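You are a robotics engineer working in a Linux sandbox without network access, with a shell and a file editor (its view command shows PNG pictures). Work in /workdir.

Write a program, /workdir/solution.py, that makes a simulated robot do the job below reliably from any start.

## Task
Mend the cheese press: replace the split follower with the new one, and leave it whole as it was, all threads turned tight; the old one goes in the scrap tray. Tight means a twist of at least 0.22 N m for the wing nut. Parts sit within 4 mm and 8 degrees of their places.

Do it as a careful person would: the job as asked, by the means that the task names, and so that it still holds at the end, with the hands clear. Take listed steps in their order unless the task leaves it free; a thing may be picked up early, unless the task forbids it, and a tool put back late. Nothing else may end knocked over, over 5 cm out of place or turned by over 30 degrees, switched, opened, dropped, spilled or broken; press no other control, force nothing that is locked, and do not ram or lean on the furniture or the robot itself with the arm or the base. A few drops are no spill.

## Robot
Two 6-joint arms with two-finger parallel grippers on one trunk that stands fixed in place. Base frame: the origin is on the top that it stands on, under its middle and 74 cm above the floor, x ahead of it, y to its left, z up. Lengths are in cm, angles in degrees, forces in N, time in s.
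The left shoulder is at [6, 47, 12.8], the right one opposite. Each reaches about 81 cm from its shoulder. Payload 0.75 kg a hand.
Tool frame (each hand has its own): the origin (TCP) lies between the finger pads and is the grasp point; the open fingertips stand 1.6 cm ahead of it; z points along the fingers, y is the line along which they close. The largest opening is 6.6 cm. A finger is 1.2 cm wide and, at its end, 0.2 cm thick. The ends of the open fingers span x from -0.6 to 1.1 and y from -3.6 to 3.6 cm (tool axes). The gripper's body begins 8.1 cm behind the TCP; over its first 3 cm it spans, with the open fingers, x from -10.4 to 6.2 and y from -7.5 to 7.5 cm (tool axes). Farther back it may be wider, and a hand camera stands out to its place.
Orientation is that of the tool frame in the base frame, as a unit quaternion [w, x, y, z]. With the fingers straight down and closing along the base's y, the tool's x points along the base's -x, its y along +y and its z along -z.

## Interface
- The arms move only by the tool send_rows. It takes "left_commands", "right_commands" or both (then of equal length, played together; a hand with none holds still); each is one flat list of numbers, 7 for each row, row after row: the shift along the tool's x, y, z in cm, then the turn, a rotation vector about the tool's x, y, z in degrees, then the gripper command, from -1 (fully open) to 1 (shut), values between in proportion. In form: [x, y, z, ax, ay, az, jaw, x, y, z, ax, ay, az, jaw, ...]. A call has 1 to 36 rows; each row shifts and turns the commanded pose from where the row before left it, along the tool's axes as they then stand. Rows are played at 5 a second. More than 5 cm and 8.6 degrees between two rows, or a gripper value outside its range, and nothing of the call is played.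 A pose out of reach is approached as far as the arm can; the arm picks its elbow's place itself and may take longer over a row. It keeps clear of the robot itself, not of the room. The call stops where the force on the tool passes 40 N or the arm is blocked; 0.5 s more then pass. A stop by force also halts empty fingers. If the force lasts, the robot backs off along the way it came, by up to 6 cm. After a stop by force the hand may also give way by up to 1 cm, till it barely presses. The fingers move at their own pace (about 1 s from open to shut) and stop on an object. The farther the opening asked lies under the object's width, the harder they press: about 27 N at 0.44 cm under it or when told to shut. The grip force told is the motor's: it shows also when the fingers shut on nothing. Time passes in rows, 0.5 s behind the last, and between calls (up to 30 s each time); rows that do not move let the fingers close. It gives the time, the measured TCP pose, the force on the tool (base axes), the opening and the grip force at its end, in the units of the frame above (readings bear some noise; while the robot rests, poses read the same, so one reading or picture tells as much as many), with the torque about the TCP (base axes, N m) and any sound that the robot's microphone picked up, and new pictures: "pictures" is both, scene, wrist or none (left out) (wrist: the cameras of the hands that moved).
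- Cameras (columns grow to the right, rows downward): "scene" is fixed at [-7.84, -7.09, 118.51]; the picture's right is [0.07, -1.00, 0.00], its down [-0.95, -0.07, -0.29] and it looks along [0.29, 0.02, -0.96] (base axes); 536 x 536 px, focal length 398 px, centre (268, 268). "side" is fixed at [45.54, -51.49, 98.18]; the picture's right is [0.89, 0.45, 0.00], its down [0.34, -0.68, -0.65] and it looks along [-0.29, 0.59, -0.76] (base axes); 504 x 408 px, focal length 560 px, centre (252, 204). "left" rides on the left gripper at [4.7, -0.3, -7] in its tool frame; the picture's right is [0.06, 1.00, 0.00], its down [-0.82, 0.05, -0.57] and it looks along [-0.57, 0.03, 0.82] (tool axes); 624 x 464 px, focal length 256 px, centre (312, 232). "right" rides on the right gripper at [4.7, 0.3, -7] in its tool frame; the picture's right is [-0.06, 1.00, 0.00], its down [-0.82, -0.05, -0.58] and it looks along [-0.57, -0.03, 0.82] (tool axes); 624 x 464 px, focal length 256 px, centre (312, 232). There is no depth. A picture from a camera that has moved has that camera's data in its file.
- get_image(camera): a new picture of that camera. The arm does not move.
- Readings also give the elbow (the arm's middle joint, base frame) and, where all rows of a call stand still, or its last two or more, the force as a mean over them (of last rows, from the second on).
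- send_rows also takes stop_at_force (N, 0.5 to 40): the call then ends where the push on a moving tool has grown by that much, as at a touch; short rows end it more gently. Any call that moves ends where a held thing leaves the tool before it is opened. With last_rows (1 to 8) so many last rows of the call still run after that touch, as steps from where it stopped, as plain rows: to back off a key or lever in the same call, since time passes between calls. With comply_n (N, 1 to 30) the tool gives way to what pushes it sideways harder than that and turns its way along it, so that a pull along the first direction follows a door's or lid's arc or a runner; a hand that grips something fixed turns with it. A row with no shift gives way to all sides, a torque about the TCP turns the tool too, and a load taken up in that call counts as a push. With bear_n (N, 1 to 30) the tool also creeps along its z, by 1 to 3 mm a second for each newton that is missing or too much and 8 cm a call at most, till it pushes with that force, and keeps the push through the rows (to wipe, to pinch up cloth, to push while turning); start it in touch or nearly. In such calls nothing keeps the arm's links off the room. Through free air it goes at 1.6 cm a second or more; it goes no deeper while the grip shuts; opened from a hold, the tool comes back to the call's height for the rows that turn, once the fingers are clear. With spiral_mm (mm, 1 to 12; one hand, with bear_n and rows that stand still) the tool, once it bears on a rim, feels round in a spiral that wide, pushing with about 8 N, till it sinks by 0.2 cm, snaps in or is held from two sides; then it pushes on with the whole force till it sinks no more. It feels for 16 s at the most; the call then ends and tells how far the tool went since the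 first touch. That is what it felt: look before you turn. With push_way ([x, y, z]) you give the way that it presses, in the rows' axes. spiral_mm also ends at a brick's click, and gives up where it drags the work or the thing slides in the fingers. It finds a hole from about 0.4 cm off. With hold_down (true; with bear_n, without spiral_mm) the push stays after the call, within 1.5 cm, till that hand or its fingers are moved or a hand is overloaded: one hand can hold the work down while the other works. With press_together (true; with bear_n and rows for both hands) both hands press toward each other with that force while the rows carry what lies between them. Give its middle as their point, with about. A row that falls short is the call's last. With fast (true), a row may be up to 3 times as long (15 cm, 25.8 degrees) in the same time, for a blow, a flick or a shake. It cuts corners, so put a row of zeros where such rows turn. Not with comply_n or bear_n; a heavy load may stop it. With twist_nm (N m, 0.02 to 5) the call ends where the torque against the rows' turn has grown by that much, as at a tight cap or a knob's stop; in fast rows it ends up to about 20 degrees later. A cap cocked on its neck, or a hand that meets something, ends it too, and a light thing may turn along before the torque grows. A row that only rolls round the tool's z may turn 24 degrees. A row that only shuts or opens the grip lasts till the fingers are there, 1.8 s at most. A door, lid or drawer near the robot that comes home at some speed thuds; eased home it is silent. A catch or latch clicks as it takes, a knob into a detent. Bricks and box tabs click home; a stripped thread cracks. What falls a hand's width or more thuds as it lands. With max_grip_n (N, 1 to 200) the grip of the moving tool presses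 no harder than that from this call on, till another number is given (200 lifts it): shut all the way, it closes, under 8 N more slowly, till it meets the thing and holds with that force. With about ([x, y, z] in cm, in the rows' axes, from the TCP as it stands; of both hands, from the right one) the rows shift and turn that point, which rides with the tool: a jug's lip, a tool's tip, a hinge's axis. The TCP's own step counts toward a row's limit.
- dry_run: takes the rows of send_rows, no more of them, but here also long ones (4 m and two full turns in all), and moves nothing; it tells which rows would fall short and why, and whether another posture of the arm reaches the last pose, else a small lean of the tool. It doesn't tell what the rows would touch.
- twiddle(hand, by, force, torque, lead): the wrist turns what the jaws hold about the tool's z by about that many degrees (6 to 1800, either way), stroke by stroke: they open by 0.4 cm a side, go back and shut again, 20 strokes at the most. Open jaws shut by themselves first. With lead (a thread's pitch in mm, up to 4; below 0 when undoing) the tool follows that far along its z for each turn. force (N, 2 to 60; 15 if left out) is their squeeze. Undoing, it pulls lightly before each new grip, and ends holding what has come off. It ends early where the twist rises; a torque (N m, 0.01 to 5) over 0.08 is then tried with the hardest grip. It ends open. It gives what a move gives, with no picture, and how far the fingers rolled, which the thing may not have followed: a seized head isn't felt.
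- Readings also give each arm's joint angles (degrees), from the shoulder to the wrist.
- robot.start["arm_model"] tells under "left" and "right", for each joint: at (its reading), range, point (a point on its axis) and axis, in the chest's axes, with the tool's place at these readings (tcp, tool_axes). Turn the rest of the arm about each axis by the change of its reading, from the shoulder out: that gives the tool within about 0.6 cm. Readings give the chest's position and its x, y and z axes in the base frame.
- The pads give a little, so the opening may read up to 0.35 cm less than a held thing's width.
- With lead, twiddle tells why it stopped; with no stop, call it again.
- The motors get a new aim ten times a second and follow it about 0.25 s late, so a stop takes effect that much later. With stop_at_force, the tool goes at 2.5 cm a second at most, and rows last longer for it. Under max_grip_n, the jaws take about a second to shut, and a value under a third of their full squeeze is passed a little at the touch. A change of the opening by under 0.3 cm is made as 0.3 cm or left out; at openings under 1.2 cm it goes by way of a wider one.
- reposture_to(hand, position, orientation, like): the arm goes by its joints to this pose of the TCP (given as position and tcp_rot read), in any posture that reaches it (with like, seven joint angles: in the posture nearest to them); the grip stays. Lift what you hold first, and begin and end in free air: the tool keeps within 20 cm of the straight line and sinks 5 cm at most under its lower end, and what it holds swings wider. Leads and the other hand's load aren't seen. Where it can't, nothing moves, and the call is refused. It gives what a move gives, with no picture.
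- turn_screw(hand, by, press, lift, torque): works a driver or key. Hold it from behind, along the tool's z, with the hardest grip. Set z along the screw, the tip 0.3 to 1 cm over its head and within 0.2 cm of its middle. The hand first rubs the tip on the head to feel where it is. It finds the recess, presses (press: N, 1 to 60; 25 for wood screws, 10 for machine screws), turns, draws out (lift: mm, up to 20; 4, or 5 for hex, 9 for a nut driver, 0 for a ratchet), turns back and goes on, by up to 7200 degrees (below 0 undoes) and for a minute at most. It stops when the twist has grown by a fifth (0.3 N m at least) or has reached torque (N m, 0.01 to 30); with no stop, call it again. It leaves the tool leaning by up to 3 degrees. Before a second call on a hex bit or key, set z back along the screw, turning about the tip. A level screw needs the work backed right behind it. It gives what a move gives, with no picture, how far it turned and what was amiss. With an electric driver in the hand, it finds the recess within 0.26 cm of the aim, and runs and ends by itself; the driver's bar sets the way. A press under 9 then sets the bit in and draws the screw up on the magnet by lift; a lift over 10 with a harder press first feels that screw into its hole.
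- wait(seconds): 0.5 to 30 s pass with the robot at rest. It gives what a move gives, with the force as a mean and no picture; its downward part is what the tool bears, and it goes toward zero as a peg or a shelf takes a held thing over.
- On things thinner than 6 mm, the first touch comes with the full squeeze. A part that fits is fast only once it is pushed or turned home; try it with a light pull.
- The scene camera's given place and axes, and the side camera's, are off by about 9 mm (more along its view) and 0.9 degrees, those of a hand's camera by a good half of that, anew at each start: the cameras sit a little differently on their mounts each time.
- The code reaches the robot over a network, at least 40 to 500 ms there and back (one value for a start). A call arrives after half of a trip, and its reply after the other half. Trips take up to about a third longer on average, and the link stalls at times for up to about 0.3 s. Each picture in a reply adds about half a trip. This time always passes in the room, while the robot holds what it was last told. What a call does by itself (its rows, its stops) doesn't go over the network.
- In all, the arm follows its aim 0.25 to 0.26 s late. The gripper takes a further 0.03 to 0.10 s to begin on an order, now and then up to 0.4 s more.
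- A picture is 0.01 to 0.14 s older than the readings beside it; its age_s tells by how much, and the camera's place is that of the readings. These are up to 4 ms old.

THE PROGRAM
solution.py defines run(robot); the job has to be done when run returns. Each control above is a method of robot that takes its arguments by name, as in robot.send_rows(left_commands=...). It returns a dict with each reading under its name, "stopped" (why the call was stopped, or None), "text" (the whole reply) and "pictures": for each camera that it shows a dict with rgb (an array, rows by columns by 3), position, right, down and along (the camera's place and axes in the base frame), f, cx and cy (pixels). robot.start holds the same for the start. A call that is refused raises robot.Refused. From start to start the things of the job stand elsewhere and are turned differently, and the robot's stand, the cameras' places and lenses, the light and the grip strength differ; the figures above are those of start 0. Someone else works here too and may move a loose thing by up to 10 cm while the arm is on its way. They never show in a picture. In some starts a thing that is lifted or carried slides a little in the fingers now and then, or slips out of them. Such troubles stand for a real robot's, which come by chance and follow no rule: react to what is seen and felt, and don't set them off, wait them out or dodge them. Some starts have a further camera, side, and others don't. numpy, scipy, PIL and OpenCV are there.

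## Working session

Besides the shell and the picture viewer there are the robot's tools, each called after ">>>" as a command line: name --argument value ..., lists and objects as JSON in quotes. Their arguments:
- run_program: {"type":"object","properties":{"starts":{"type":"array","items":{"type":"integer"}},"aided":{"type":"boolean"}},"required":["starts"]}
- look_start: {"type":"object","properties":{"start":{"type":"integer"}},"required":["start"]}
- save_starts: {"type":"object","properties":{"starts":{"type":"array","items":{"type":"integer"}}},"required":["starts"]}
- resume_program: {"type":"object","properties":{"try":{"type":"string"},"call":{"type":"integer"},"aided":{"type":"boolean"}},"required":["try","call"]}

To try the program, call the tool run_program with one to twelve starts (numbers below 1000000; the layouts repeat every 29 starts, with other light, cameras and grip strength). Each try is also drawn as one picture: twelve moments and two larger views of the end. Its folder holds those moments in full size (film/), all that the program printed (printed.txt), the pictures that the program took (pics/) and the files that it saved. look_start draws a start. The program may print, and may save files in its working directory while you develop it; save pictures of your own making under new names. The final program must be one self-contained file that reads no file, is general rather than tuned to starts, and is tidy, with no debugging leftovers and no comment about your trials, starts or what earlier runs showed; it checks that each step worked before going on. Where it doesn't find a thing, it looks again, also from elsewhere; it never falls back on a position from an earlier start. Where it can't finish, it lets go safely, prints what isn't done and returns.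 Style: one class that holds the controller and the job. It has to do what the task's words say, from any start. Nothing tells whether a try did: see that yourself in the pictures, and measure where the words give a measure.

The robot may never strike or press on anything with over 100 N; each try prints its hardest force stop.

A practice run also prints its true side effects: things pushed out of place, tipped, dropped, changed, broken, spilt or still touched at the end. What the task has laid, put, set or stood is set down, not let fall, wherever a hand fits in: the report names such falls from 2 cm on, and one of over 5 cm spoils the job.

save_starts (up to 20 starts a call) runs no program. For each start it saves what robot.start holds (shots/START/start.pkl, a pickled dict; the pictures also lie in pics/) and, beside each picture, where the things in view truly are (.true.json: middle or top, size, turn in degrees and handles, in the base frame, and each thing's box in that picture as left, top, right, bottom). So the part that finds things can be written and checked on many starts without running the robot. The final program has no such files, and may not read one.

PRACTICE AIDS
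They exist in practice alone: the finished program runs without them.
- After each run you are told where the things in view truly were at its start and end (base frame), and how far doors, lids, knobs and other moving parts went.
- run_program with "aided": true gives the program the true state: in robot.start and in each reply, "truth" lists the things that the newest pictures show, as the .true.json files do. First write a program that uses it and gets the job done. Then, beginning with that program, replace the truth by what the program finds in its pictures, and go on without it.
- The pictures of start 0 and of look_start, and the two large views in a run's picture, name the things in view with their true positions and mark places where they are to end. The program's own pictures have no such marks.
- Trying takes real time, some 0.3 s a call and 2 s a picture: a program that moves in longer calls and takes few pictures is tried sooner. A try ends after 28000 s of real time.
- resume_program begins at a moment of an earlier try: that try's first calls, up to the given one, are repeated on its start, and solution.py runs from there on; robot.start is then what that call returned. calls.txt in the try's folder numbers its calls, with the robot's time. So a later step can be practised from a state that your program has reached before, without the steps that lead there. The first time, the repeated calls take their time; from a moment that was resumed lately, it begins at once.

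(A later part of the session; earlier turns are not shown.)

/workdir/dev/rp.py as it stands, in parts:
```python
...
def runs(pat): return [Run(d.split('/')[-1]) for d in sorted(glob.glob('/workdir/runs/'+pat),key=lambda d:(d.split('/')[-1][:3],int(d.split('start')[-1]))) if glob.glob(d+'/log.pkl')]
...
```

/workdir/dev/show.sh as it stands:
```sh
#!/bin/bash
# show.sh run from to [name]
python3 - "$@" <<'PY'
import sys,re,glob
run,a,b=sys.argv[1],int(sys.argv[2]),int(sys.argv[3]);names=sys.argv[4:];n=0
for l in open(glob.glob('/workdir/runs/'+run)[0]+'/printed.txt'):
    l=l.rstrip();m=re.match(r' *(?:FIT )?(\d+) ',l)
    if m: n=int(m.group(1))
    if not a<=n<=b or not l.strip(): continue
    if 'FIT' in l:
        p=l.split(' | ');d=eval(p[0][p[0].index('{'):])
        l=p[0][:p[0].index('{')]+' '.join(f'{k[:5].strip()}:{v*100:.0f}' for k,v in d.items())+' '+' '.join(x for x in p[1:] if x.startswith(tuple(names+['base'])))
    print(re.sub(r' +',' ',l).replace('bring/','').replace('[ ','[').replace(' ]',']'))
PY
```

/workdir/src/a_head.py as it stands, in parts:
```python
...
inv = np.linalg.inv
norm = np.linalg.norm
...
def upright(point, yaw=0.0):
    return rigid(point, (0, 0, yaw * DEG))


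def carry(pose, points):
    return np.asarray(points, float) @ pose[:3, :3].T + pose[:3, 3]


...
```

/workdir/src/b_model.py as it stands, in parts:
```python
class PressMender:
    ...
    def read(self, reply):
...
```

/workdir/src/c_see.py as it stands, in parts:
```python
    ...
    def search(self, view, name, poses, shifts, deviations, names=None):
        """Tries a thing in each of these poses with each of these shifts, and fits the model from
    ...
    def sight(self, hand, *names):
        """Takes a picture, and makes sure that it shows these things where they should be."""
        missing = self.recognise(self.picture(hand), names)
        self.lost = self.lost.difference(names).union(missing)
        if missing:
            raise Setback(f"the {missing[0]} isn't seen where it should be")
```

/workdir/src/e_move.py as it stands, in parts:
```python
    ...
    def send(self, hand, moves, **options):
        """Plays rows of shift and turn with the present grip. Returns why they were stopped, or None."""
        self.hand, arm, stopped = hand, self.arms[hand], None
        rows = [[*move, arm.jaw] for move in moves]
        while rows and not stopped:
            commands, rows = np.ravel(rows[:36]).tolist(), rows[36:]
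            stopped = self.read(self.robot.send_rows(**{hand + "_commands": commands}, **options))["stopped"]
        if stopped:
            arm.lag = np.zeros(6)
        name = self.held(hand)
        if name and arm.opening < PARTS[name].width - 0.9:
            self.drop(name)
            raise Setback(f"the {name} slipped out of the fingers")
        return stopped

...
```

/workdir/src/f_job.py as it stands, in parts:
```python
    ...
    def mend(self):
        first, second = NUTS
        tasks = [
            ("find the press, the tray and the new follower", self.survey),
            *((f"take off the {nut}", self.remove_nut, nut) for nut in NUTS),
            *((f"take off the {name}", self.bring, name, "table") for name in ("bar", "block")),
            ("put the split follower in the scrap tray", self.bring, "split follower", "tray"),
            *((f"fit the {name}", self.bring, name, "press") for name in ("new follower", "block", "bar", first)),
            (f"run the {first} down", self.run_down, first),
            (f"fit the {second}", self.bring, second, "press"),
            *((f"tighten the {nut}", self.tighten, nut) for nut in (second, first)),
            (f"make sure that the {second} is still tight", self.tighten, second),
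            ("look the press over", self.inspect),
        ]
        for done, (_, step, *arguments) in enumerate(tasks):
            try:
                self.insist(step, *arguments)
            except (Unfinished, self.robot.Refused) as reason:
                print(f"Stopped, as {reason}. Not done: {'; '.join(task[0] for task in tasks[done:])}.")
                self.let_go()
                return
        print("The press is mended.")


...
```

>>> run_program --starts '[29,38,50,31,33,34,39,41,46,55,30,32]' --aided true

```text
start 29: the program ran to its end; ended at 1116 s after 676 calls; force stops 0; side effects: none; picture: runs/013_start29/film.png
truly, at the start (base frame, cm): press base middle [10.6, 21.1, 9.3], turned 28.0 degrees; whey pan middle [10.6, 21.1, 3.8], turned 28.0 degrees; cheese mould middle [10.6, 21.1, 7.4], turned 28.0 degrees; new follower middle [25.0, -5.3, 1.6], turned -116.0 degrees; pusher block middle [10.6, 21.1, 12.7], turned 28.0 degrees; press bar middle [10.6, 21.1, 16.1], turned 28.0 degrees; wing nut middle [1.8, 16.3, 18.2], turned 28.0 degrees; wing nut middle [19.4, 25.8, 18.2], turned 28.0 degrees; split follower middle [10.6, 21.1, 10.5], turned 28.0 degrees; scrap top [4.0, -18.0, 0.4], turned 90.0 degrees
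truly, at the end (base frame, cm): press base middle [10.6, 21.3, 9.3], turned 28.0 degrees; whey pan middle [10.6, 21.2, 3.8], turned 28.0 degrees; cheese mould middle [10.6, 21.2, 7.4], turned 28.0 degrees; new follower middle [10.6, 21.1, 10.5], turned -102.0 degrees; pusher block middle [10.6, 21.1, 12.7], turned 29.0 degrees; press bar middle [10.5, 21.3, 16.1], turned 29.0 degrees; wing nut middle [1.8, 16.5, 18.2], turned 26.0 degrees; wing nut middle [19.4, 26.0, 18.2], turned 116.0 degrees; split follower middle [4.0, -18.1, 2.0], turned 165.0 degrees; scrap top [4.0, -18.0, 0.4], turned 90.0 degrees

start 38: the program ran to its end; ended at 573 s after 276 calls; force stops 0; side effects: none; picture: runs/013_start38/film.png
truly, at the start (base frame, cm): press base middle [16.5, 10.5, 9.3], turned 89.0 degrees; whey pan middle [16.5, 10.5, 3.8], turned 89.0 degrees; cheese mould middle [16.5, 10.5, 7.4], turned 89.0 degrees; new follower middle [25.0, -14.1, 1.6], turned 83.0 degrees; pusher block middle [16.5, 10.5, 12.7], turned 89.0 degrees; press bar middle [16.5, 10.5, 16.1], turned 89.0 degrees; wing nut middle [16.4, 0.5, 18.2], turned 89.0 degrees; wing nut middle [16.7, 20.5, 18.2], turned 89.0 degrees; split follower middle [16.5, 10.5, 10.5], turned 89.0 degrees; scrap top [4.0, -18.0, 0.4], turned 90.0 degrees
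truly, at the end (base frame, cm): press base middle [16.7, 10.9, 9.3], turned 88.0 degrees; whey pan middle [16.7, 10.9, 3.8], turned 88.0 degrees; cheese mould middle [16.7, 10.9, 7.4], turned 88.0 degrees; new follower middle [25.0, -14.1, 1.6], turned 83.0 degrees; pusher block middle [15.5, 32.0, 2.5], turned 120.0 degrees; press bar middle [0.7, 21.3, 0.9], turned 60.0 degrees; wing nut middle [23.4, 39.9, 1.2], turned -15.0 degrees; wing nut middle [23.4, 32.0, 1.2], turned -76.0 degrees; split follower middle [16.7, 11.0, 10.5], turned 84.0 degrees; scrap top [4.0, -18.0, 0.4], turned 90.0 degrees

start 50: the program ran to its end; ended at 1116 s after 602 calls; force stops 0; side effects: none; picture: runs/013_start50/film.png
truly, at the start (base frame, cm): press base middle [6.8, 21.6, 9.3], turned 154.0 degrees; whey pan middle [6.8, 21.6, 3.8], turned 154.0 degrees; cheese mould middle [6.8, 21.6, 7.4], turned 154.0 degrees; new follower middle [22.1, -7.8, 1.6], turned -91.0 degrees; pusher block middle [6.8, 21.6, 12.7], turned 154.0 degrees; press bar middle [6.8, 21.6, 16.1], turned 154.0 degrees; wing nut middle [15.7, 17.2, 18.2], turned 154.0 degrees; wing nut middle [-2.2, 26.0, 18.2], turned 154.0 degrees; split follower middle [6.8, 21.6, 10.5], turned 154.0 degrees; scrap top [4.0, -18.0, 0.4], turned 90.0 degrees
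truly, at the end (base frame, cm): press base middle [6.8, 21.8, 9.3], turned 153.0 degrees; whey pan middle [6.8, 21.8, 3.8], turned 153.0 degrees; cheese mould middle [6.8, 21.8, 7.4], turned 153.0 degrees; new follower middle [6.8, 21.7, 10.5], turned -76.0 degrees; pusher block middle [6.8, 21.7, 12.7], turned 148.0 degrees; press bar middle [6.7, 21.9, 16.1], turned 153.0 degrees; wing nut middle [15.8, 17.3, 18.2], turned -124.0 degrees; wing nut middle [-2.1, 26.3, 18.2], turned -14.0 degrees; split follower middle [3.8, -18.2, 2.0], turned -62.0 degrees; scrap top [4.0, -18.0, 0.4], turned 90.0 degrees; leaflet middle [-19.9, 1.4, 13.3], turned 90.0 degrees

start 31: the program ran to its end; ended at 1176 s after 650 calls; force stops 0; side effects: none; picture: runs/013_start31/film.png
truly, at the start (base frame, cm): press base middle [19.0, 5.5, 9.3], turned 103.0 degrees; whey pan middle [19.0, 5.5, 3.8], turned 103.0 degrees; cheese mould middle [19.0, 5.5, 7.4], turned 103.0 degrees; new follower middle [31.2, -20.5, 1.6], turned 18.0 degrees; pusher block middle [19.0, 5.5, 12.7], turned 103.0 degrees; press bar middle [19.0, 5.5, 16.1], turned 103.0 degrees; wing nut middle [21.2, -4.2, 18.2], turned 103.0 degrees; wing nut middle [16.7, 15.2, 18.2], turned 103.0 degrees; split follower middle [19.0, 5.5, 10.5], turned 103.0 degrees; scrap top [9.0, -23.0, 0.4], turned 90.0 degrees; scrap tray middle [9.0, -23.0, 1.3], turned 90.0 degrees
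truly, at the end (base frame, cm): press base middle [19.0, 5.4, 9.3], turned 103.0 degrees; whey pan middle [19.0, 5.4, 3.8], turned 102.0 degrees; cheese mould middle [19.0, 5.3, 7.4], turned 102.0 degrees; new follower middle [18.9, 5.3, 10.5], turned 48.0 degrees; pusher block middle [19.0, 5.2, 12.7], turned 132.0 degrees; press bar middle [18.9, 5.4, 16.1], turned 102.0 degrees; wing nut middle [21.2, -4.4, 18.2], turned -118.0 degrees; wing nut middle [16.8, 15.1, 18.2], turned -84.0 degrees; split follower middle [9.0, -23.0, 2.0], turned 120.0 degrees; scrap top [9.0, -23.0, 0.4], turned 90.0 degrees; scrap tray middle [9.0, -23.0, 1.3], turned 90.0 degrees

start 33: the program ran to its end; ended at 1126 s after 610 calls; force stops 0; side effects: none; picture: runs/013_start33/film.png
truly, at the start (base frame, cm): press base middle [17.8, -5.9, 9.3], turned -88.0 degrees; whey pan middle [17.8, -5.9, 3.8], turned -88.0 degrees; cheese mould middle [17.8, -5.9, 7.4], turned -88.0 degrees; new follower middle [4.4, 28.4, 1.6], turned 64.0 degrees; pusher block middle [17.8, -5.9, 12.7], turned -88.0 degrees; press bar middle [17.8, -5.9, 16.1], turned -88.0 degrees; wing nut middle [17.5, 4.1, 18.2], turned -88.0 degrees; wing nut middle [18.1, -15.9, 18.2], turned -88.0 degrees; split follower middle [17.8, -5.9, 10.5], turned -88.0 degrees; scrap top [21.0, 23.0, 0.4], turned -90.0 degrees; leaflet middle [45.7, 3.3, 13.3], turned -94.0 degrees; scrap tray middle [21.0, 23.0, 1.3], turned -90.0 degrees
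truly, at the end (base frame, cm): press base middle [17.8, -5.9, 9.3], turned -88.0 degrees; whey pan middle [17.8, -5.9, 3.8], turned -88.0 degrees; cheese mould middle [17.8, -5.8, 7.4], turned -88.0 degrees; new follower middle [17.8, -5.6, 10.5], turned 124.0 degrees; pusher block middle [17.9, -5.7, 12.7], turned -91.0 degrees; press bar middle [17.7, -5.8, 16.1], turned -88.0 degrees; wing nut middle [17.5, 4.1, 18.2], turned 127.0 degrees; wing nut middle [18.1, -15.9, 18.2], turned -3.0 degrees; split follower middle [21.8, 23.5, 2.0], turned -92.0 degrees; scrap top [21.0, 23.0, 0.4], turned -90.0 degrees; scrap tray middle [21.0, 23.0, 1.3], turned -90.0 degrees; leaflet middle [45.7, 3.3, 13.3], turned -94.0 degrees

start 34: the program ran to its end; ended at 1253 s after 717 calls; force stops 0; side effects: none; picture: runs/013_start34/film.png
truly, at the start (base frame, cm): press base middle [18.2, -12.9, 9.3], turned -108.0 degrees; whey pan middle [18.2, -12.9, 3.8], turned -108.0 degrees; cheese mould middle [18.2, -12.9, 7.4], turned -108.0 degrees; new follower middle [2.8, 29.4, 1.6], turned 27.0 degrees; pusher block middle [18.2, -12.9, 12.7], turned -108.0 degrees; press bar middle [18.2, -12.9, 16.1], turned -108.0 degrees; wing nut middle [21.4, -3.4, 18.2], turned -108.0 degrees; wing nut middle [15.1, -22.4, 18.2], turned -108.0 degrees; split follower middle [18.2, -12.9, 10.5], turned -108.0 degrees; scrap top [21.0, 23.0, 0.4], turned -90.0 degrees; scrap tray middle [21.0, 23.0, 1.3], turned -90.0 degrees; leaflet middle [48.9, 12.5, 13.3], turned -82.0 degrees
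truly, at the end (base frame, cm): press base middle [18.2, -12.9, 9.3], turned -108.0 degrees; whey pan middle [18.2, -12.9, 3.8], turned -108.0 degrees; cheese mould middle [18.3, -12.9, 7.4], turned -108.0 degrees; new follower middle [18.3, -12.8, 10.5], turned 12.0 degrees; pusher block middle [18.3, -12.8, 12.7], turned -120.0 degrees; press bar middle [18.2, -13.0, 16.1], turned -108.0 degrees; wing nut middle [21.4, -3.4, 18.2], turned 103.0 degrees; wing nut middle [15.1, -22.4, 18.2], turned -168.0 degrees; split follower middle [20.9, 24.0, 2.0], turned -90.0 degrees; scrap top [21.0, 23.0, 0.4], turned -90.0 degrees; leaflet middle [48.9, 12.5, 13.3], turned -82.0 degrees; scrap tray middle [21.0, 23.0, 1.3], turned -90.0 degrees

start 39: the program ran to its end; ended at 1242 s after 567 calls; force stops 0; side effects: none; picture: runs/013_start39/film.png
truly, at the start (base frame, cm): press base middle [1.3, -20.8, 9.3], turned -98.0 degrees; whey pan middle [1.3, -20.8, 3.8], turned -98.0 degrees; cheese mould middle [1.3, -20.8, 7.4], turned -98.0 degrees; new follower middle [-16.8, 10.6, 1.6], turned 40.0 degrees; pusher block middle [1.3, -20.8, 12.7], turned -98.0 degrees; press bar middle [1.3, -20.8, 16.1], turned -98.0 degrees; wing nut middle [2.6, -10.9, 18.2], turned -98.0 degrees; wing nut middle [0.0, -30.7, 18.2], turned -98.0 degrees; split follower middle [1.3, -20.8, 10.5], turned -98.0 degrees; scrap top [1.0, 23.0, 0.4], turned -90.0 degrees; leaflet middle [24.8, 19.2, 13.3], turned -94.0 degrees
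truly, at the end (base frame, cm): press base middle [1.3, -20.7, 9.3], turned -98.0 degrees; whey pan middle [1.3, -20.7, 3.8], turned -98.0 degrees; cheese mould middle [1.3, -20.7, 7.4], turned -98.0 degrees; new follower middle [1.2, -20.6, 10.5], turned -125.0 degrees; pusher block middle [1.2, -20.7, 12.7], turned -69.0 degrees; press bar middle [1.3, -20.7, 16.1], turned -98.0 degrees; wing nut middle [2.6, -10.8, 18.2], turned 51.0 degrees; wing nut middle [-1.1, -29.7, 18.2], turned 114.0 degrees; split follower middle [1.1, 22.5, 2.0], turned 106.0 degrees; scrap top [1.0, 23.0, 0.4], turned -90.0 degrees; leaflet middle [24.8, 19.2, 13.3], turned -94.0 degrees

start 41: the program ran to its end; ended at 1186 s after 626 calls; force stops 0; side effects: none; picture: runs/013_start41/film.png
truly, at the start (base frame, cm): press base middle [19.0, -6.1, 9.3], turned -71.0 degrees; whey pan middle [19.0, -6.1, 3.8], turned -71.0 degrees; cheese mould middle [19.0, -6.1, 7.4], turned -71.0 degrees; new follower middle [1.8, 20.3, 1.6], turned 123.0 degrees; pusher block middle [19.0, -6.1, 12.7], turned -71.0 degrees; press bar middle [19.0, -6.1, 16.1], turned -71.0 degrees; wing nut middle [15.6, 3.3, 18.2], turned -71.0 degrees; wing nut middle [22.3, -15.5, 18.2], turned -71.0 degrees; split follower middle [19.0, -6.1, 10.5], turned -71.0 degrees; scrap top [21.0, 23.0, 0.4], turned -90.0 degrees; leaflet middle [46.5, 5.5, 13.3], turned -84.0 degrees; scrap tray middle [21.0, 23.0, 1.3], turned -90.0 degrees
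truly, at the end (base frame, cm): press base middle [19.0, -6.1, 9.3], turned -71.0 degrees; whey pan middle [19.0, -6.1, 3.8], turned -71.0 degrees; cheese mould middle [19.0, -6.1, 7.4], turned -71.0 degrees; new follower middle [19.0, -6.1, 10.5], turned 122.0 degrees; pusher block middle [19.0, -6.0, 12.7], turned -134.0 degrees; press bar middle [18.9, -6.2, 16.1], turned -71.0 degrees; wing nut middle [15.7, 3.3, 18.2], turned 134.0 degrees; wing nut middle [22.3, -15.5, 18.2], turned 10.0 degrees; split follower middle [21.0, 23.0, 2.0], turned -29.0 degrees; scrap top [21.0, 23.0, 0.4], turned -90.0 degrees; scrap tray middle [21.0, 23.0, 1.3], turned -90.0 degrees; leaflet middle [47.4, 5.8, 13.3], turned -82.0 degrees

start 46: the program ran to its end; ended at 569 s after 280 calls; force stops 0; side effects: none; picture: runs/013_start46/film.png
truly, at the start (base frame, cm): press base middle [19.6, 8.3, 9.3], turned 77.0 degrees; whey pan middle [19.6, 8.3, 3.8], turned 77.0 degrees; cheese mould middle [19.6, 8.3, 7.4], turned 77.0 degrees; new follower middle [25.0, -16.5, 1.6], turned 36.0 degrees; pusher block middle [19.6, 8.3, 12.7], turned 77.0 degrees; press bar middle [19.6, 8.3, 16.1], turned 77.0 degrees; wing nut middle [17.3, -1.4, 18.2], turned 77.0 degrees; wing nut middle [21.8, 18.0, 18.2], turned 77.0 degrees; split follower middle [19.6, 8.3, 10.5], turned 77.0 degrees; scrap top [4.0, -18.0, 0.4], turned 90.0 degrees
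truly, at the end (base frame, cm): press base middle [19.6, 8.3, 9.3], turned 77.0 degrees; whey pan middle [19.6, 8.3, 3.8], turned 77.0 degrees; cheese mould middle [19.7, 8.7, 7.4], turned 79.0 degrees; new follower middle [25.0, -16.5, 1.6], turned 36.0 degrees; pusher block middle [25.3, 39.8, 2.5], turned 121.0 degrees; press bar middle [3.6, 22.4, 0.9], turned 46.0 degrees; wing nut middle [19.4, -28.2, 1.2], turned -122.0 degrees; wing nut middle [21.7, 32.1, 1.2], turned -45.0 degrees; split follower middle [19.5, 8.6, 10.5], turned 87.0 degrees; scrap top [4.0, -18.0, 0.4], turned 90.0 degrees

start 55: the program ran to its end; ended at 1270 s after 668 calls; force stops 0; side effects: none; picture: runs/013_start55/film.png
truly, at the start (base frame, cm): press base middle [19.3, -5.4, 9.3], turned -111.0 degrees; whey pan middle [19.3, -5.4, 3.8], turned -111.0 degrees; cheese mould middle [19.3, -5.4, 7.4], turned -111.0 degrees; new follower middle [2.4, 19.4, 1.6], turned 58.0 degrees; pusher block middle [19.3, -5.4, 12.7], turned -111.0 degrees; press bar middle [19.3, -5.4, 16.1], turned -111.0 degrees; wing nut middle [22.8, 4.0, 18.2], turned -111.0 degrees; wing nut middle [15.7, -14.7, 18.2], turned -111.0 degrees; split follower middle [19.3, -5.4, 10.5], turned -111.0 degrees; scrap top [21.0, 23.0, 0.4], turned -90.0 degrees; leaflet middle [49.0, 10.1, 13.3], turned -85.0 degrees; scrap tray middle [21.0, 23.0, 1.3], turned -90.0 degrees
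truly, at the end (base frame, cm): press base middle [19.2, -5.3, 9.3], turned -110.0 degrees; whey pan middle [19.2, -5.3, 3.8], turned -111.0 degrees; cheese mould middle [19.2, -5.3, 7.4], turned -111.0 degrees; new follower middle [19.3, -5.2, 10.5], turned 89.0 degrees; pusher block middle [19.3, -5.2, 12.7], turned -77.0 degrees; press bar middle [19.1, -5.3, 16.1], turned -111.0 degrees; wing nut middle [22.7, 4.1, 18.2], turned 76.0 degrees; wing nut middle [15.7, -14.6, 18.2], turned 22.0 degrees; split follower middle [21.1, 23.0, 2.0], turned -16.0 degrees; scrap top [21.0, 23.0, 0.4], turned -90.0 degrees; scrap tray middle [21.0, 23.0, 1.3], turned -90.0 degrees; leaflet middle [49.0, 10.1, 13.3], turned -85.0 degrees

start 30: the program ran to its end; ended at 1081 s after 659 calls; force stops 0; side effects: none; picture: runs/013_start30/film.png
truly, at the start (base frame, cm): press base middle [19.6, 11.7, 9.3], turned 93.0 degrees; whey pan middle [19.6, 11.7, 3.8], turned 93.0 degrees; cheese mould middle [19.6, 11.7, 7.4], turned 93.0 degrees; new follower middle [21.8, -20.4, 1.6], turned 35.0 degrees; pusher block middle [19.6, 11.7, 12.7], turned 93.0 degrees; press bar middle [19.6, 11.7, 16.1], turned 93.0 degrees; wing nut middle [20.2, 1.7, 18.2], turned 93.0 degrees; wing nut middle [19.1, 21.6, 18.2], turned 93.0 degrees; split follower middle [19.6, 11.7, 10.5], turned 93.0 degrees; scrap top [4.0, -23.0, 0.4], turned 90.0 degrees
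truly, at the end (base frame, cm): press base middle [19.5, 11.7, 9.3], turned 93.0 degrees; whey pan middle [19.5, 11.7, 3.8], turned 93.0 degrees; cheese mould middle [19.5, 11.5, 7.4], turned 93.0 degrees; new follower middle [19.5, 11.4, 10.5], turned 39.0 degrees; pusher block middle [19.6, 11.3, 12.7], turned 106.0 degrees; press bar middle [19.5, 11.6, 16.1], turned 93.0 degrees; wing nut middle [20.0, 1.7, 18.2], turned -169.0 degrees; wing nut middle [19.0, 21.7, 18.2], turned -66.0 degrees; split follower middle [5.2, -23.4, 2.0], turned 106.0 degrees; scrap top [4.0, -23.0, 0.4], turned 90.0 degrees

start 32: the program ran to its end; ended at 859 s after 470 calls; force stops 0; side effects: none; picture: runs/013_start32/film.png
truly, at the start (base frame, cm): press base middle [10.9, 21.6, 9.3], turned 127.0 degrees; whey pan middle [10.9, 21.6, 3.8], turned 127.0 degrees; cheese mould middle [10.9, 21.6, 7.4], turned 127.0 degrees; new follower middle [22.8, -19.0, 1.6], turned 49.0 degrees; pusher block middle [10.9, 21.6, 12.7], turned 127.0 degrees; press bar middle [10.9, 21.6, 16.1], turned 127.0 degrees; wing nut middle [16.9, 13.6, 18.2], turned 127.0 degrees; wing nut middle [4.9, 29.6, 18.2], turned 127.0 degrees; split follower middle [10.9, 21.6, 10.5], turned 127.0 degrees; scrap top [4.0, -18.0, 0.4], turned 90.0 degrees
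truly, at the end (base frame, cm): press base middle [10.9, 21.6, 9.3], turned 127.0 degrees; whey pan middle [10.9, 21.6, 3.8], turned 127.0 degrees; cheese mould middle [10.9, 21.6, 7.4], turned 127.0 degrees; new follower middle [10.9, 21.6, 10.5], turned -12.0 degrees; pusher block middle [10.8, 21.5, 12.7], turned 135.0 degrees; press bar middle [30.7, 36.1, 1.6], turned 94.0 degrees; wing nut middle [19.6, 36.0, 1.2], turned -75.0 degrees; wing nut middle [27.7, 7.9, 1.2], turned -60.0 degrees; split follower middle [3.9, -18.1, 2.0], turned 165.0 degrees; scrap top [4.0, -18.0, 0.4], turned 90.0 degrees
```

```bash
cd /workdir/dev; export OMP_NUM_THREADS=1 OPENBLAS_NUM_THREADS=1; cat > ev.py <<'E'
from rp import *
import re
for R in runs(sys.argv[1]):
    txt=open(R.dir+'/printed.txt').read();m=re.search(r'MENDED at call (\d+)',txt);n=int(m.group(1)) if m else len(R.calls)
    Ts=[c[2]['truth'] for c in R.calls[:n] if c[0]=='send_rows' and c[2].get('truth')];s=''
    if Ts:
        T=Ts[-1];B=[t for t in T if t['name']=='press base'][0];P=inv(upright((*B['centre'][:2],0),B['yaw']))
        for t in T:
            z={'whey pan':3.8,'cheese mould':7.4,'new follower':10.5,'pusher block':12.7,'press bar':16.1,'wing nut':18.2}.get(t['name'])
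            if z:
                c=carry(P,t['centre'])
                if 'nut' in t['name']: c[0]=abs(c[0])-10
                s+=' %s %.2f%s'%(t['name'].split()[-1][:3],norm(c-(0,0,z)),'/t%d'%t['tilt'] if t['tilt'] else '')
    print(R.name,'OK ' if 'is mended' in txt else 'FAIL',n,s,'searches',txt.count('SEARCH')-3)
    for l in txt.split('\n'):
        if l.startswith(('!!!!','PROBE')): print('     ',l.replace('!!!! ','').replace(" where it should be","")[:230])
    for i,c in enumerate(R.calls[:n],1):
        for l in c[2]['text'].split('\n'):
            if 'sound' in l or 'heard' in l: print('      SOUND',i,c[3],l[:100])
E
python3 ev.py '013*'
```

```text
013_start29 OK  624  pan 0.10 mou 0.10 fol 0.20 blo 0.20 bar 0.10 nut 0.11 nut 0.03 searches 23
      Setback 346 the bar doesn't go down into its place
      Setback 365 the bar doesn't go down into its place
      Setback 396 the bar doesn't go down into its place
      PROBE -1 0.09/0/0 0.11/0/0 0.05/0/0 0.02/0/0 0.02/0/0 0.02/0/0 0.06/0/0 0.14/0/0 0.21/0/0 0.26/0/0 0.35/-1/0 0.49/-1/0 0.61/-1/0
      PROBE 1 -0.13/0/0 -0.15/0/0 -0.09/0/0 -0.13/0/0 -0.02/0/0 0.03/0/0 0.02/0/0 -0.04/0/0 -0.10/0/0 -0.19/0/0 -0.24/0/0 -0.33/0/0 -0.39/0/0 -0.49/1/0 -0.49/3/0 -0.44/6/0 -0.41/8/0
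013_start30 OK  604  pan 0.00 mou 0.20 fol 0.32 blo 0.41 bar 0.10 nut 0.08 nut 0.03 searches 15
      Setback 286 the new follower doesn't go down into its place
      Setback 584 the second nut isn't seen
      PROBE -1 0.13/0/0 0.10/0/0 0.14/0/0 0.04/0/0 -0.09/0/0 -0.02/0/0 0.03/0/0 0.10/0/0 0.19/0/0 0.19/0/0 0.26/0/0 0.36/0/0 0.46/0/0 0.54/-1/0 0.69/-1/0
      PROBE 1 -0.15/0/0 -0.14/0/0 -0.13/0/0 -0.11/0/0 -0.02/0/0 -0.02/0/0 -0.02/0/0 -0.01/0/0 -0.11/0/0 -0.18/0/0 -0.22/0/0 -0.30/0/0 -0.39/0/0 -0.49/1/0 -0.46/3/0 -0.46/6/0 -0.40/9/0
013_start31 OK  594  pan 0.00 mou 0.00 fol 0.14 blo 0.20 bar 0.10 nut 0.07 nut 0.07 searches 11
      Setback 297 the block isn't seen
      PROBE -1 0.18/0/0 0.19/0/0 0.04/0/0 0.03/0/0 0.01/0/0 0.09/0/0 0.08/0/0 0.14/0/0 0.20/0/0 0.25/0/0 0.35/0/0 0.39/0/0 0.63/1/-1
      PROBE 1 -0.17/0/0 -0.21/0/0 -0.11/0/0 -0.09/0/0 -0.03/0/0 -0.01/0/0 -0.02/0/0 0.01/0/0 -0.10/1/0 -0.22/1/0 -0.42/1/0 -0.48/1/0 -0.47/2/1 -0.44/4/1 -0.39/7/1
013_start32 FAIL 470  pan 0.00 mou 0.00 fol 0.00 blo 0.14 bar 28.51/t90 nut 23.38 nut 20.93 searches 59
      Setback 106 the first nut doesn't go down into its place
      Setback 206 the second nut doesn't go down into its place
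      Setback 215 the second nut doesn't go down into its place
      Setback 230 the second nut doesn't go down into its place
      Setback 413 the bar slipped out of the fingers
      Setback 443 the bar isn't seen
      Setback 451 the bar isn't seen
      Unfinished 468 the bar can't be brought to the press
      SOUND 413 bring/put/reach/travel heard: thud
013_start33 OK  557  pan 0.00 mou 0.10 fol 0.30 blo 0.22 bar 0.14 nut 0.05 nut 0.05 searches 12
      PROBE -1 0.28/0/0 0.17/0/0 0.21/0/0 0.15/0/0 0.14/0/0 0.03/0/0 0.05/0/0 0.14/0/0 0.19/0/0 0.23/0/0 0.32/0/0 0.35/0/0 0.51/0/0 0.58/0/0 0.71/-1/0
      PROBE 1 -0.20/0/0 -0.18/0/0 -0.12/0/0 -0.04/0/0 -0.05/0/0 -0.03/0/0 -0.05/0/0 -0.14/0/0 -0.15/0/0 -0.19/0/0 -0.29/0/0 -0.34/0/0 -0.43/2/0 -0.45/4/0 -0.38/7/0
013_start34 OK  664  pan 0.00 mou 0.10 fol 0.14 blo 0.14 bar 0.10 nut 0.11 nut 0.01 searches 7
      Setback 265 the left hand met something
      Setback 281 the left hand met something
      Setback 297 the left hand met something
      Setback 313 the left hand met something
      Setback 329 the left hand met something
      Setback 529 the second nut isn't seen
      PROBE -1 0.13/0/0 0.18/0/0 0.11/0/0 0.07/0/0 0.05/0/0 -0.07/0/0 -0.03/0/0 0.05/0/0 0.12/0/0 0.17/0/0 0.28/0/0 0.36/0/0 0.34/0/0 0.54/0/0 0.64/-1/0
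      PROBE 1 -0.16/0/0 -0.13/0/0 -0.08/0/0 -0.06/0/0 -0.06/0/0 0.00/0/0 0.02/0/0 0.01/0/0 -0.13/0/0 -0.18/0/0 -0.33/0/0 -0.33/1/0 -0.36/1/0 -0.43/2/0 -0.42/5/0 -0.43/7/0
013_start38 FAIL 276  pan 0.00 mou 0.00 fol 27.80 blo 23.47 bar 24.40 nut 26.28 nut 21.28 searches 10
      Setback 248 the split follower slipped out of the fingers
      Setback 265 the right hand met something
      Setback 270 the split follower isn't seen
      Unfinished 274 the split follower can't be brought to the tray
013_start39 FAIL 567  pan 0.00 mou 0.00 fol 0.14 blo 0.10 bar 0.00 nut 0.09 nut 1.35 searches 36
      Setback 262 the tray isn't seen
      Setback 265 the tray isn't seen
      Setback 514 the fingers missed the hub of the second nut
      Setback 524 the fingers missed the hub of the second nut
      Setback 534 the fingers missed the hub of the second nut
      Setback 544 the fingers missed the hub of the second nut
      Setback 554 the fingers missed the hub of the second nut
      Setback 564 the fingers missed the hub of the second nut
      Unfinished 564 the fingers missed the hub of the second nut
013_start41 OK  571  pan 0.00 mou 0.00 fol 0.00 blo 0.10 bar 0.14 nut 0.07 nut 0.07 searches 12
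      Setback 294 the block isn't seen
      PROBE -1 0.15/0/0 0.13/0/0 0.09/0/0 0.06/0/0 0.03/0/0 -0.05/0/0 0.00/0/0 0.11/0/0 0.14/0/0 0.20/0/0 0.26/0/0 0.32/0/0 0.42/0/0 0.55/-1/0 0.70/-1/0
      PROBE 1 -0.14/0/0 0.02/0/0 0.00/0/0 0.03/0/0 -0.03/0/0 -0.01/0/0 -0.06/0/0 -0.12/0/0 -0.16/0/0 -0.20/0/0 -0.30/1/0 -0.42/1/0 -0.44/2/0 -0.47/5/0 -0.38/7/0
013_start46 FAIL 279  pan 0.00 mou 0.41 fol 26.90 blo 33.60 bar 26.19 nut 31.77 nut 22.06 searches 12
      Setback 251 the tray isn't seen
      Setback 254 the tray isn't seen
      Setback 272 the split follower doesn't go down into its place
013_start50 OK  549  pan 0.00 mou 0.00 fol 0.10 blo 0.10 bar 0.14 nut 0.12 nut 0.09 searches 9
      PROBE -1 0.17/0/0 0.10/0/0 0.11/0/0 0.04/0/0 0.03/0/0 0.01/0/0 -0.13/0/0 -0.02/0/0 0.12/0/0 0.20/0/0 0.31/0/0 0.37/0/0 0.34/0/0 0.52/-1/0 0.67/-1/0
      PROBE 1 -0.16/0/0 -0.09/0/0 -0.07/0/0 -0.07/0/0 0.01/0/0 -0.02/0/0 -0.02/0/0 -0.08/0/0 -0.09/0/0 -0.16/0/0 -0.24/0/0 -0.33/0/0 -0.40/0/0 -0.38/3/0 -0.39/5/0 -0.39/8/0
013_start55 OK  612  pan 0.00 mou 0.00 fol 0.14 blo 0.14 bar 0.10 nut 0.08 nut 0.13 searches 11
      Setback 332 the bar doesn't go down into its place
      Setback 350 the bar doesn't go down into its place
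      PROBE -1 0.17/0/0 0.14/0/0 0.12/0/0 0.12/0/0 0.07/0/0 0.01/0/0 0.03/0/0 0.06/0/0 0.12/0/0 0.21/0/0 0.22/0/0 0.30/0/0 0.41/0/0 0.48/0/0 0.63/-1/0
      PROBE 1 -0.18/0/0 -0.12/0/0 -0.10/0/0 -0.08/0/0 0.01/0/0 0.02/0/0 -0.03/0/0 -0.07/0/0 -0.13/0/0 -0.19/0/0 -0.20/0/0 -0.28/0/0 -0.41/0/0 -0.44/2/0 -0.46/4/0 -0.44/7/0
```

```bash
cd /workdir/dev; ./show.sh 013_start46 5 17 tray | cut -c1-210; ./show.sh 013_start46 247 254 tray split | cut -c1-230; tail -n 12 ../runs/013_start46/printed.txt | grep -v FIT | cut -c1-330; echo; ./show.sh 013_start38 237 276 split | grep -v SETTLED | cut -c1-220
```

```text
 FIT 5 survey/calibrate_camera right:97 
 SEARCH 6 survey/find base 0.88 | base [1.22 -0.29 -0.05] y-0.6 | base [1.22 -0.29 -0.05] y-0.6
 SEARCH 6 survey/find tray 0.83 | tray [1.05 -0.32 -0.] | base [1.2 -0.26 -0.05] y-0.6
 SEARCH 6 survey/find new follower 0.99 | new follower [1.13 -0.33 -0.05] | base [1.2 -0.26 -0.05] y-0.6
7 t19 survey/calibrate_arm/reach/travel l 19 [19.57 12.16 29.26] F [4.8 -14. 9.2] Tz -0.03 w 6.6
 FIT 8 survey/calibrate_arm bar:65 base:85 block:74 first:68 left:96 mould:90 new f:85 pan:41 secon:85 split:57 tray:72 base [-0.08 -0.13 -0.05] y-0.1 tray [-0.05 -0.31 -0.]
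9 t24 survey/calibrate_arm/reach/travel l 11 [17.21 10.69 29.26] F [-2.7 10.8 -9.1] Tz 0.04 w 6.6
 FIT 10 survey/calibrate_arm bar:57 base:84 block:58 first:67 left:99 mould:90 new f:53 pan:49 split:69 tray:65 base [-0.05 -0.18 -0.05] y-0.2 tray [-0.09 -0.38 -0.]
11 t30 calibrate_arm/reach/rest/travel l 20 [29.6 47.59 31.2] F [-4.9 -0.2 -5.7] Tz 0.02 w 6.6
12 t36 survey/calibrate_arm/reach/travel r 22 [6.32 -22.33 29.41] F [0.9 5.5 6.3] Tz -0.02 w 6.6
 FIT 13 survey/calibrate_arm base:59 new f:92 pan:57 right:97 tray:77 base [-0.06 -0.22 -0.05] y-0.0 tray [-0.01 -0.45 -0.]
14 t40 survey/calibrate_arm/reach/travel r 11 [3.32 -22.48 28.93] F [0.3 1.4 1.2] Tz -0.01 w 6.6
 FIT 15 survey/calibrate_arm bar:85 base:73 block:77 first:59 mould:83 new f:82 pan:72 right:99 secon:87 split:76 tray:78 base [-0.15 -0.25 -0.05] y-0.1 tray [-0.14 -0.5 -0.]
16 t45 survey/rest/travel r 18 [30.08 -48.2 30.86] F [-3.8 -1.1 -1.8] Tz 0.02 w 6.6
 FIT 247 take bar:69 base:69 mould:60 pan:88 right:57 split:69 base [0.55 -0.06 -0.05] y-0.2 split follower [0.54 0.09 -0.07]
248 t498 take/rise/move r 10 [19.77 8.05 15.13] F [-0.4 2.4 -2.3] Tz -0.01 w 2.06
 FIT 249 take bar:41 base:83 mould:77 pan:92 right:66 split:59 base [0.55 -0.11 -0.05] y-0.1 split follower [0.62 -0.09 -0.08]
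 SEARCH 249 take/search_nearby split follower 0.65 | split follower [0.62 -0.09 -0.09] | base [0.55 -0.11 -0.05] y-0.1
250 t508 put/reach/travel r 34 [4.44 -17.64 7.19] F [-0.4 6.5 1.] Tz 0.07 w 2.06
 FIT 251 put bar:50 base:0 new f:89 right:80 split:86 tray:0 base [0.55 -0.08 -0.05] y-0.1 split follower [0.38 0.26 -0.] tilt 1.3/1 tray [0.36 0.15 -0.]
 SEARCH 251 put/search_nearby tray 0.00 | tray [0.37 -0.29 -0.01] | base [0.55 -0.09 -0.05] y-0.2
!!!! Setback 251 the tray isn't seen where it should be
Setback: the tray isn't seen where it should be.
252 t512 back_off/rise/move r 7 [4.54 -17.9 10.89] F [0.2 -2.6 -4.] Tz -0.03 w 2.06
253 t514 put/reach/travel r 6 [4.22 -17.98 7.12] F [-0.9 1.5 2.2] Tz 0.04 w 2.06
 FIT 254 put bar:74 base:0 new f:89 right:83 split:85 tray:0 base [0.57 -0.07 -0.05] y-0.1 split follower [0.4 0.32 0.02] tray [0.37 0.15 -0.]
 SEARCH 254 put/search_nearby tray 0.35 | tray [0.4 1.97 -0.01] | base [0.57 -0.07 -0.05] y-0.1
!!!! Setback 254 the tray isn't seen where it should be
Setback: the tray isn't seen where it should be.
273 t552 back_off/rise/move r 7 [19.68  8.36 15.34] F [ 4.5 19.3  4.2] Tz 0.05 w 2.06 
274 t555 bring/put/reach/travel r 8 [19.71  9.03 11.66] F [ -3.4 -19.6  22.5] Tz -0.06 w 2.1 
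  SEARCH 275 bring/put/search_nearby split follower 0.67  | split follower [ 0.85 -0.99 -0.23] tilt 24.9/0 | base [ 0.62  0.13 -0.05] y-0.1
Stopped, as row 1 steps farther than a row can; nothing moved. Not done: put the split follower in the scrap tray; fit the new follower; fit the block; fit the bar; fit the first nut; run the first nut down; fit the second nut; tighten the second nut; tighten the first nut; make sure that the second nut is still tight; look the 
276 t558 let_go/rise/move r 25 [19.7   9.06 11.67] F [ -2.3 -12.3  -3.3] Tz -0.02 w 2.08 STOP stopped in row 3 (right hand): the force on the tool changed by as much as was asked; the commanded pose now l
277 t560 let_go/back_off/grip r 2 [19.82  9.1  11.92] F [ 3.5 12.2  5.5] Tz 0.0 w 6.6 
278 t562 let_go/back_off/rise/move r 7 [19.8   9.15 11.84] F [ -4.6 -23.1  -5.2] Tz 0.01 w 6.6 
279 t569 let_go/rest/travel r 31 [ 30.11 -47.46  31.27] F [-1.3 -0.6 -2.2] Tz 0.06 w 6.6 
MENDED at call 279 {'first nut': 6.0, 'second nut': 6.0}
END clock 569.2 real 651 cpu 49 pictures 62
                                                                                                                                                                                                                                                                                                                                          

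237 t480 take/settle/move r 3 [17.16 10.09 12.1] F [0.2 8.6 1.7] Tz -0.05 w 4.99
238 t481 take/settle/move r 3 [17.22 9.92 12.11] F [-2.3 -11.8 -4.2] Tz 0.02 w 4.99
239 t482 take/settle/move r 3 [17.22 10.13 12.08] F [3. 22.6 6.5] Tz -0.03 w 4.99
240 t484 take/settle/move r 3 [17.14 9.82 12.15] F [-1.7 -10.1 -4.6] Tz 0.01 w 4.99
241 t485 take/settle/move r 3 [17.13 10.12 12.21] F [0.9 3.9 -0.9] Tz 0.02 w 4.99
242 t487 take/settle/move r 3 [17.14 9.83 12.27] F [-1.6 -12.7 -4.2] Tz 0.03 w 4.99
243 t488 take/settle/move r 3 [17.18 10.06 12.35] F [-0.4 -0.7 -0.9] Tz -0.02 w 4.99
244 t490 take/grip r 2 [17.21 10.08 12.23] F [-2. -9.9 0.6] Tz 0.03 w 2.07
 FIT 245 take bar:91 base:70 mould:67 pan:78 right:72 split:75 base [0.77 -0.02 -0.05] y0.2 split follower [0.72 0.11 -0.06]
246 t493 take/rise/move r 10 [17.26 10.11 15.83] F [2.9 9.2 0.8] Tz 0.02 w 2.07
 FIT 247 take bar:72 base:63 mould:28 right:71 split:54 base [0.79 -0.16 -0.05] y0.1 split follower [0.79 0.12 -0.09] tilt 1.1/0
 SEARCH 247 take/search_nearby split follower 0.53 | split follower [0.79 0.12 -0.1] tilt 1.1/0 | base [0.79 -0.16 -0.05] y0.1
248 t497 put/reach/travel r 33 [16.25 4.59 23.07] F [-0.2 2.6 1.8] Tz -0.08 w 0.0 STOP stopped in row 5 (right hand): the held thing left the tool; the commanded pose is now the measured one
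!!!! Setback 248 the split follower slipped out of the fingers
Setback: the split follower slipped out of the fingers.
249 t499 back_off/grip r 2 [16.27 4.62 23.08] F [0. 2.7 2.3] Tz -0.06 w 6.6
250 t501 back_off/rise/move r 7 [16.36 4.82 26.12] F [3.7 21.1 9.5] Tz 0.01 w 6.6
251 t508 seek/reach/rest/travel r 26 [29.18 -47.8 31.38] F [-4.9 0.8 -6.4] Tz -0.01 w 6.6
252 t513 seek/reach/travel l 20 [14.6 9.86 29.11] F [0.7 -0.3 -1.] Tz 0.04 w 6.56
 SEARCH 253 seek/search_nearby split follower 0.00 | split follower [1.73 -7.64 -8.95] | base [0.79 -0.14 -0.05] y0.2
 SEARCH 253 seek/find split follower 0.39 | split follower [4.48 -15.23 -8.95] | base [0.79 -0.16 -0.05] y0.1
254 t517 seek/reach/travel l 11 [18.19 9.21 29.13] F [1.2 -2.4 0.6] Tz -0.02 w 6.56
 SEARCH 255 seek/search_nearby split follower 0.00 | split follower [1.73 -7.64 -8.95] | base [0.76 -0.14 -0.05] y0.1
 SEARCH 255 seek/find split follower 0.72 | split follower [-5.51 -15.55 -8.95] | base [0.79 -0.16 -0.05] y0.1
256 t521 take/grip r 2 [29.28 -47.8 31.45] F [0.4 0.1 1.7] Tz 0.0 w 4.99
257 t526 take/reach/rest/travel l 22 [29.52 47.04 31.51] F [-0.7 -0.4 -1.6] Tz 0.02 w 6.56
258 t533 take/reach/travel r 28 [11.58 -5.69 9.39] F [0.9 4. 1.7] Tz 0.05 w 4.99
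 FIT 259 take base:75 new f:82 pan:51 right:99 split:44 tray:84 base [0.71 -0.01 -0.05] y0.2 split follower [-5.71 -15.55 -8.95]
 SEARCH 259 take/search_nearby split follower 0.51 | split follower [-6.48 -15.84 -8.95] | base [0.71 -0.01 -0.05] y0.2
260 t536 take/move r 4 [11.22 -5.49 5.08] F [-0.5 -4.4 -0.4] Tz 0.0 w 4.99
 FIT 261 take base:69 new f:60 pan:0 right:97 split:38 tray:21 base [0.75 0.01 -0.05] y0.2 split follower [-5.74 -15.58 -8.95]
 SEARCH 261 take/search_nearby split follower 0.50 | split follower [-6.73 -15.79 -8.95] | base [0.74 0.01 -0.05] y0.2
262 t539 take/settle/move r 4 [10.67 -5.44 3.6] F [1.5 1.6 11.9] Tz -0.05 w 4.88
263 t540 take/settle/move r 3 [10.67 -5.45 3.6] F [1.3 -0.1 13.4] Tz 0.05 w 4.88
264 t542 take/settle/move r 3 [10.65 -5.45 3.6] F [2.3 -8.2 13.7] Tz -0.03 w 4.86
265 t543 take/settle/move r 3 [10.64 -5.45 3.62] F [2.6 -10.6 17.1] Tz -0.02 w 4.86
!!!! Setback 265 the right hand met something
Setback: the right hand met something.
266 t544 back_off/grip r 2 [10.48 -5.67 3.6] F [1.1 -16.2 18.9] Tz -0.12 w 6.4
267 t546 back_off/rise/move r 6 [9.63 -5.68 6.24] F [-0.1 1.4 -2.1] Tz 0.04 w 6.6
268 t548 take/grip r 2 [9.63 -5.67 6.26] F [-0.4 1.4 -1.6] Tz 0.01 w 4.99
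269 t551 take/reach/travel r 7 [10.17 -5.72 10.06] F [0.2 -4.2 -1.7] Tz 0.05 w 4.99
 FIT 270 take base:52 new f:83 pan:55 right:99 split:25 tray:89 base [0.52 -0.15 -0.05] y0.6 split follower [-6.91 -16.11 -8.95]
 SEARCH 270 take/search_nearby split follower 0.35 | split follower [-6.77 -16.04 -8.95] | base [0.52 -0.16 -0.05] y0.6
!!!! Setback 270 the split follower isn't seen where it should be
Setback: the split follower isn't seen where it should be.
271 t554 back_off/grip r 2 [10.17 -5.7 10.07] F [-0.2 -4.3 -1.2] Tz 0.05 w 6.6
272 t556 back_off/rise/move r 7 [10.21 -5.78 13.73] F [0. 4.8 -0.6] Tz 0.02 w 6.6
273 t561 seek/reach/travel r 21 [10.08 -10.12 29.55] F [-0.2 -0.6 -2.4] Tz -0.01 w 6.6
 SEARCH 274 seek/search_nearby split follower 0.33 | split follower [-5.83 -17.75 -8.95] | base [0.63 -0.22 -0.05] y0.3
 SEARCH 274 seek/find split follower 0.43 | split follower [-21.14 -16.48 -8.95] | base [0.54 -0.39 -0.05] y1.2
!!!! Unfinished 274 the split follower can't be brought to the tray
Stopped, as the split follower can't be brought to the tray. Not done: put the split follower in the scrap tray; fit the new follower; fit the block; fit the bar; fit the first nut; run the first nut down; fit the second
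275 t567 let_go/back_off/rise/move r 7 [10.04 -10.09 33.59] F [0.4 9.5 7.8] Tz -0.03 w 6.6
276 t572 let_go/rest/travel r 21 [29.51 -47.67 31.39] F [5.1 -1. 5.6] Tz 0.04 w 6.6
MENDED at call 276 {'first nut': 6.0, 'second nut': 6.0}
END clock 572.4 real 646 cpu 45 pictures 59
```

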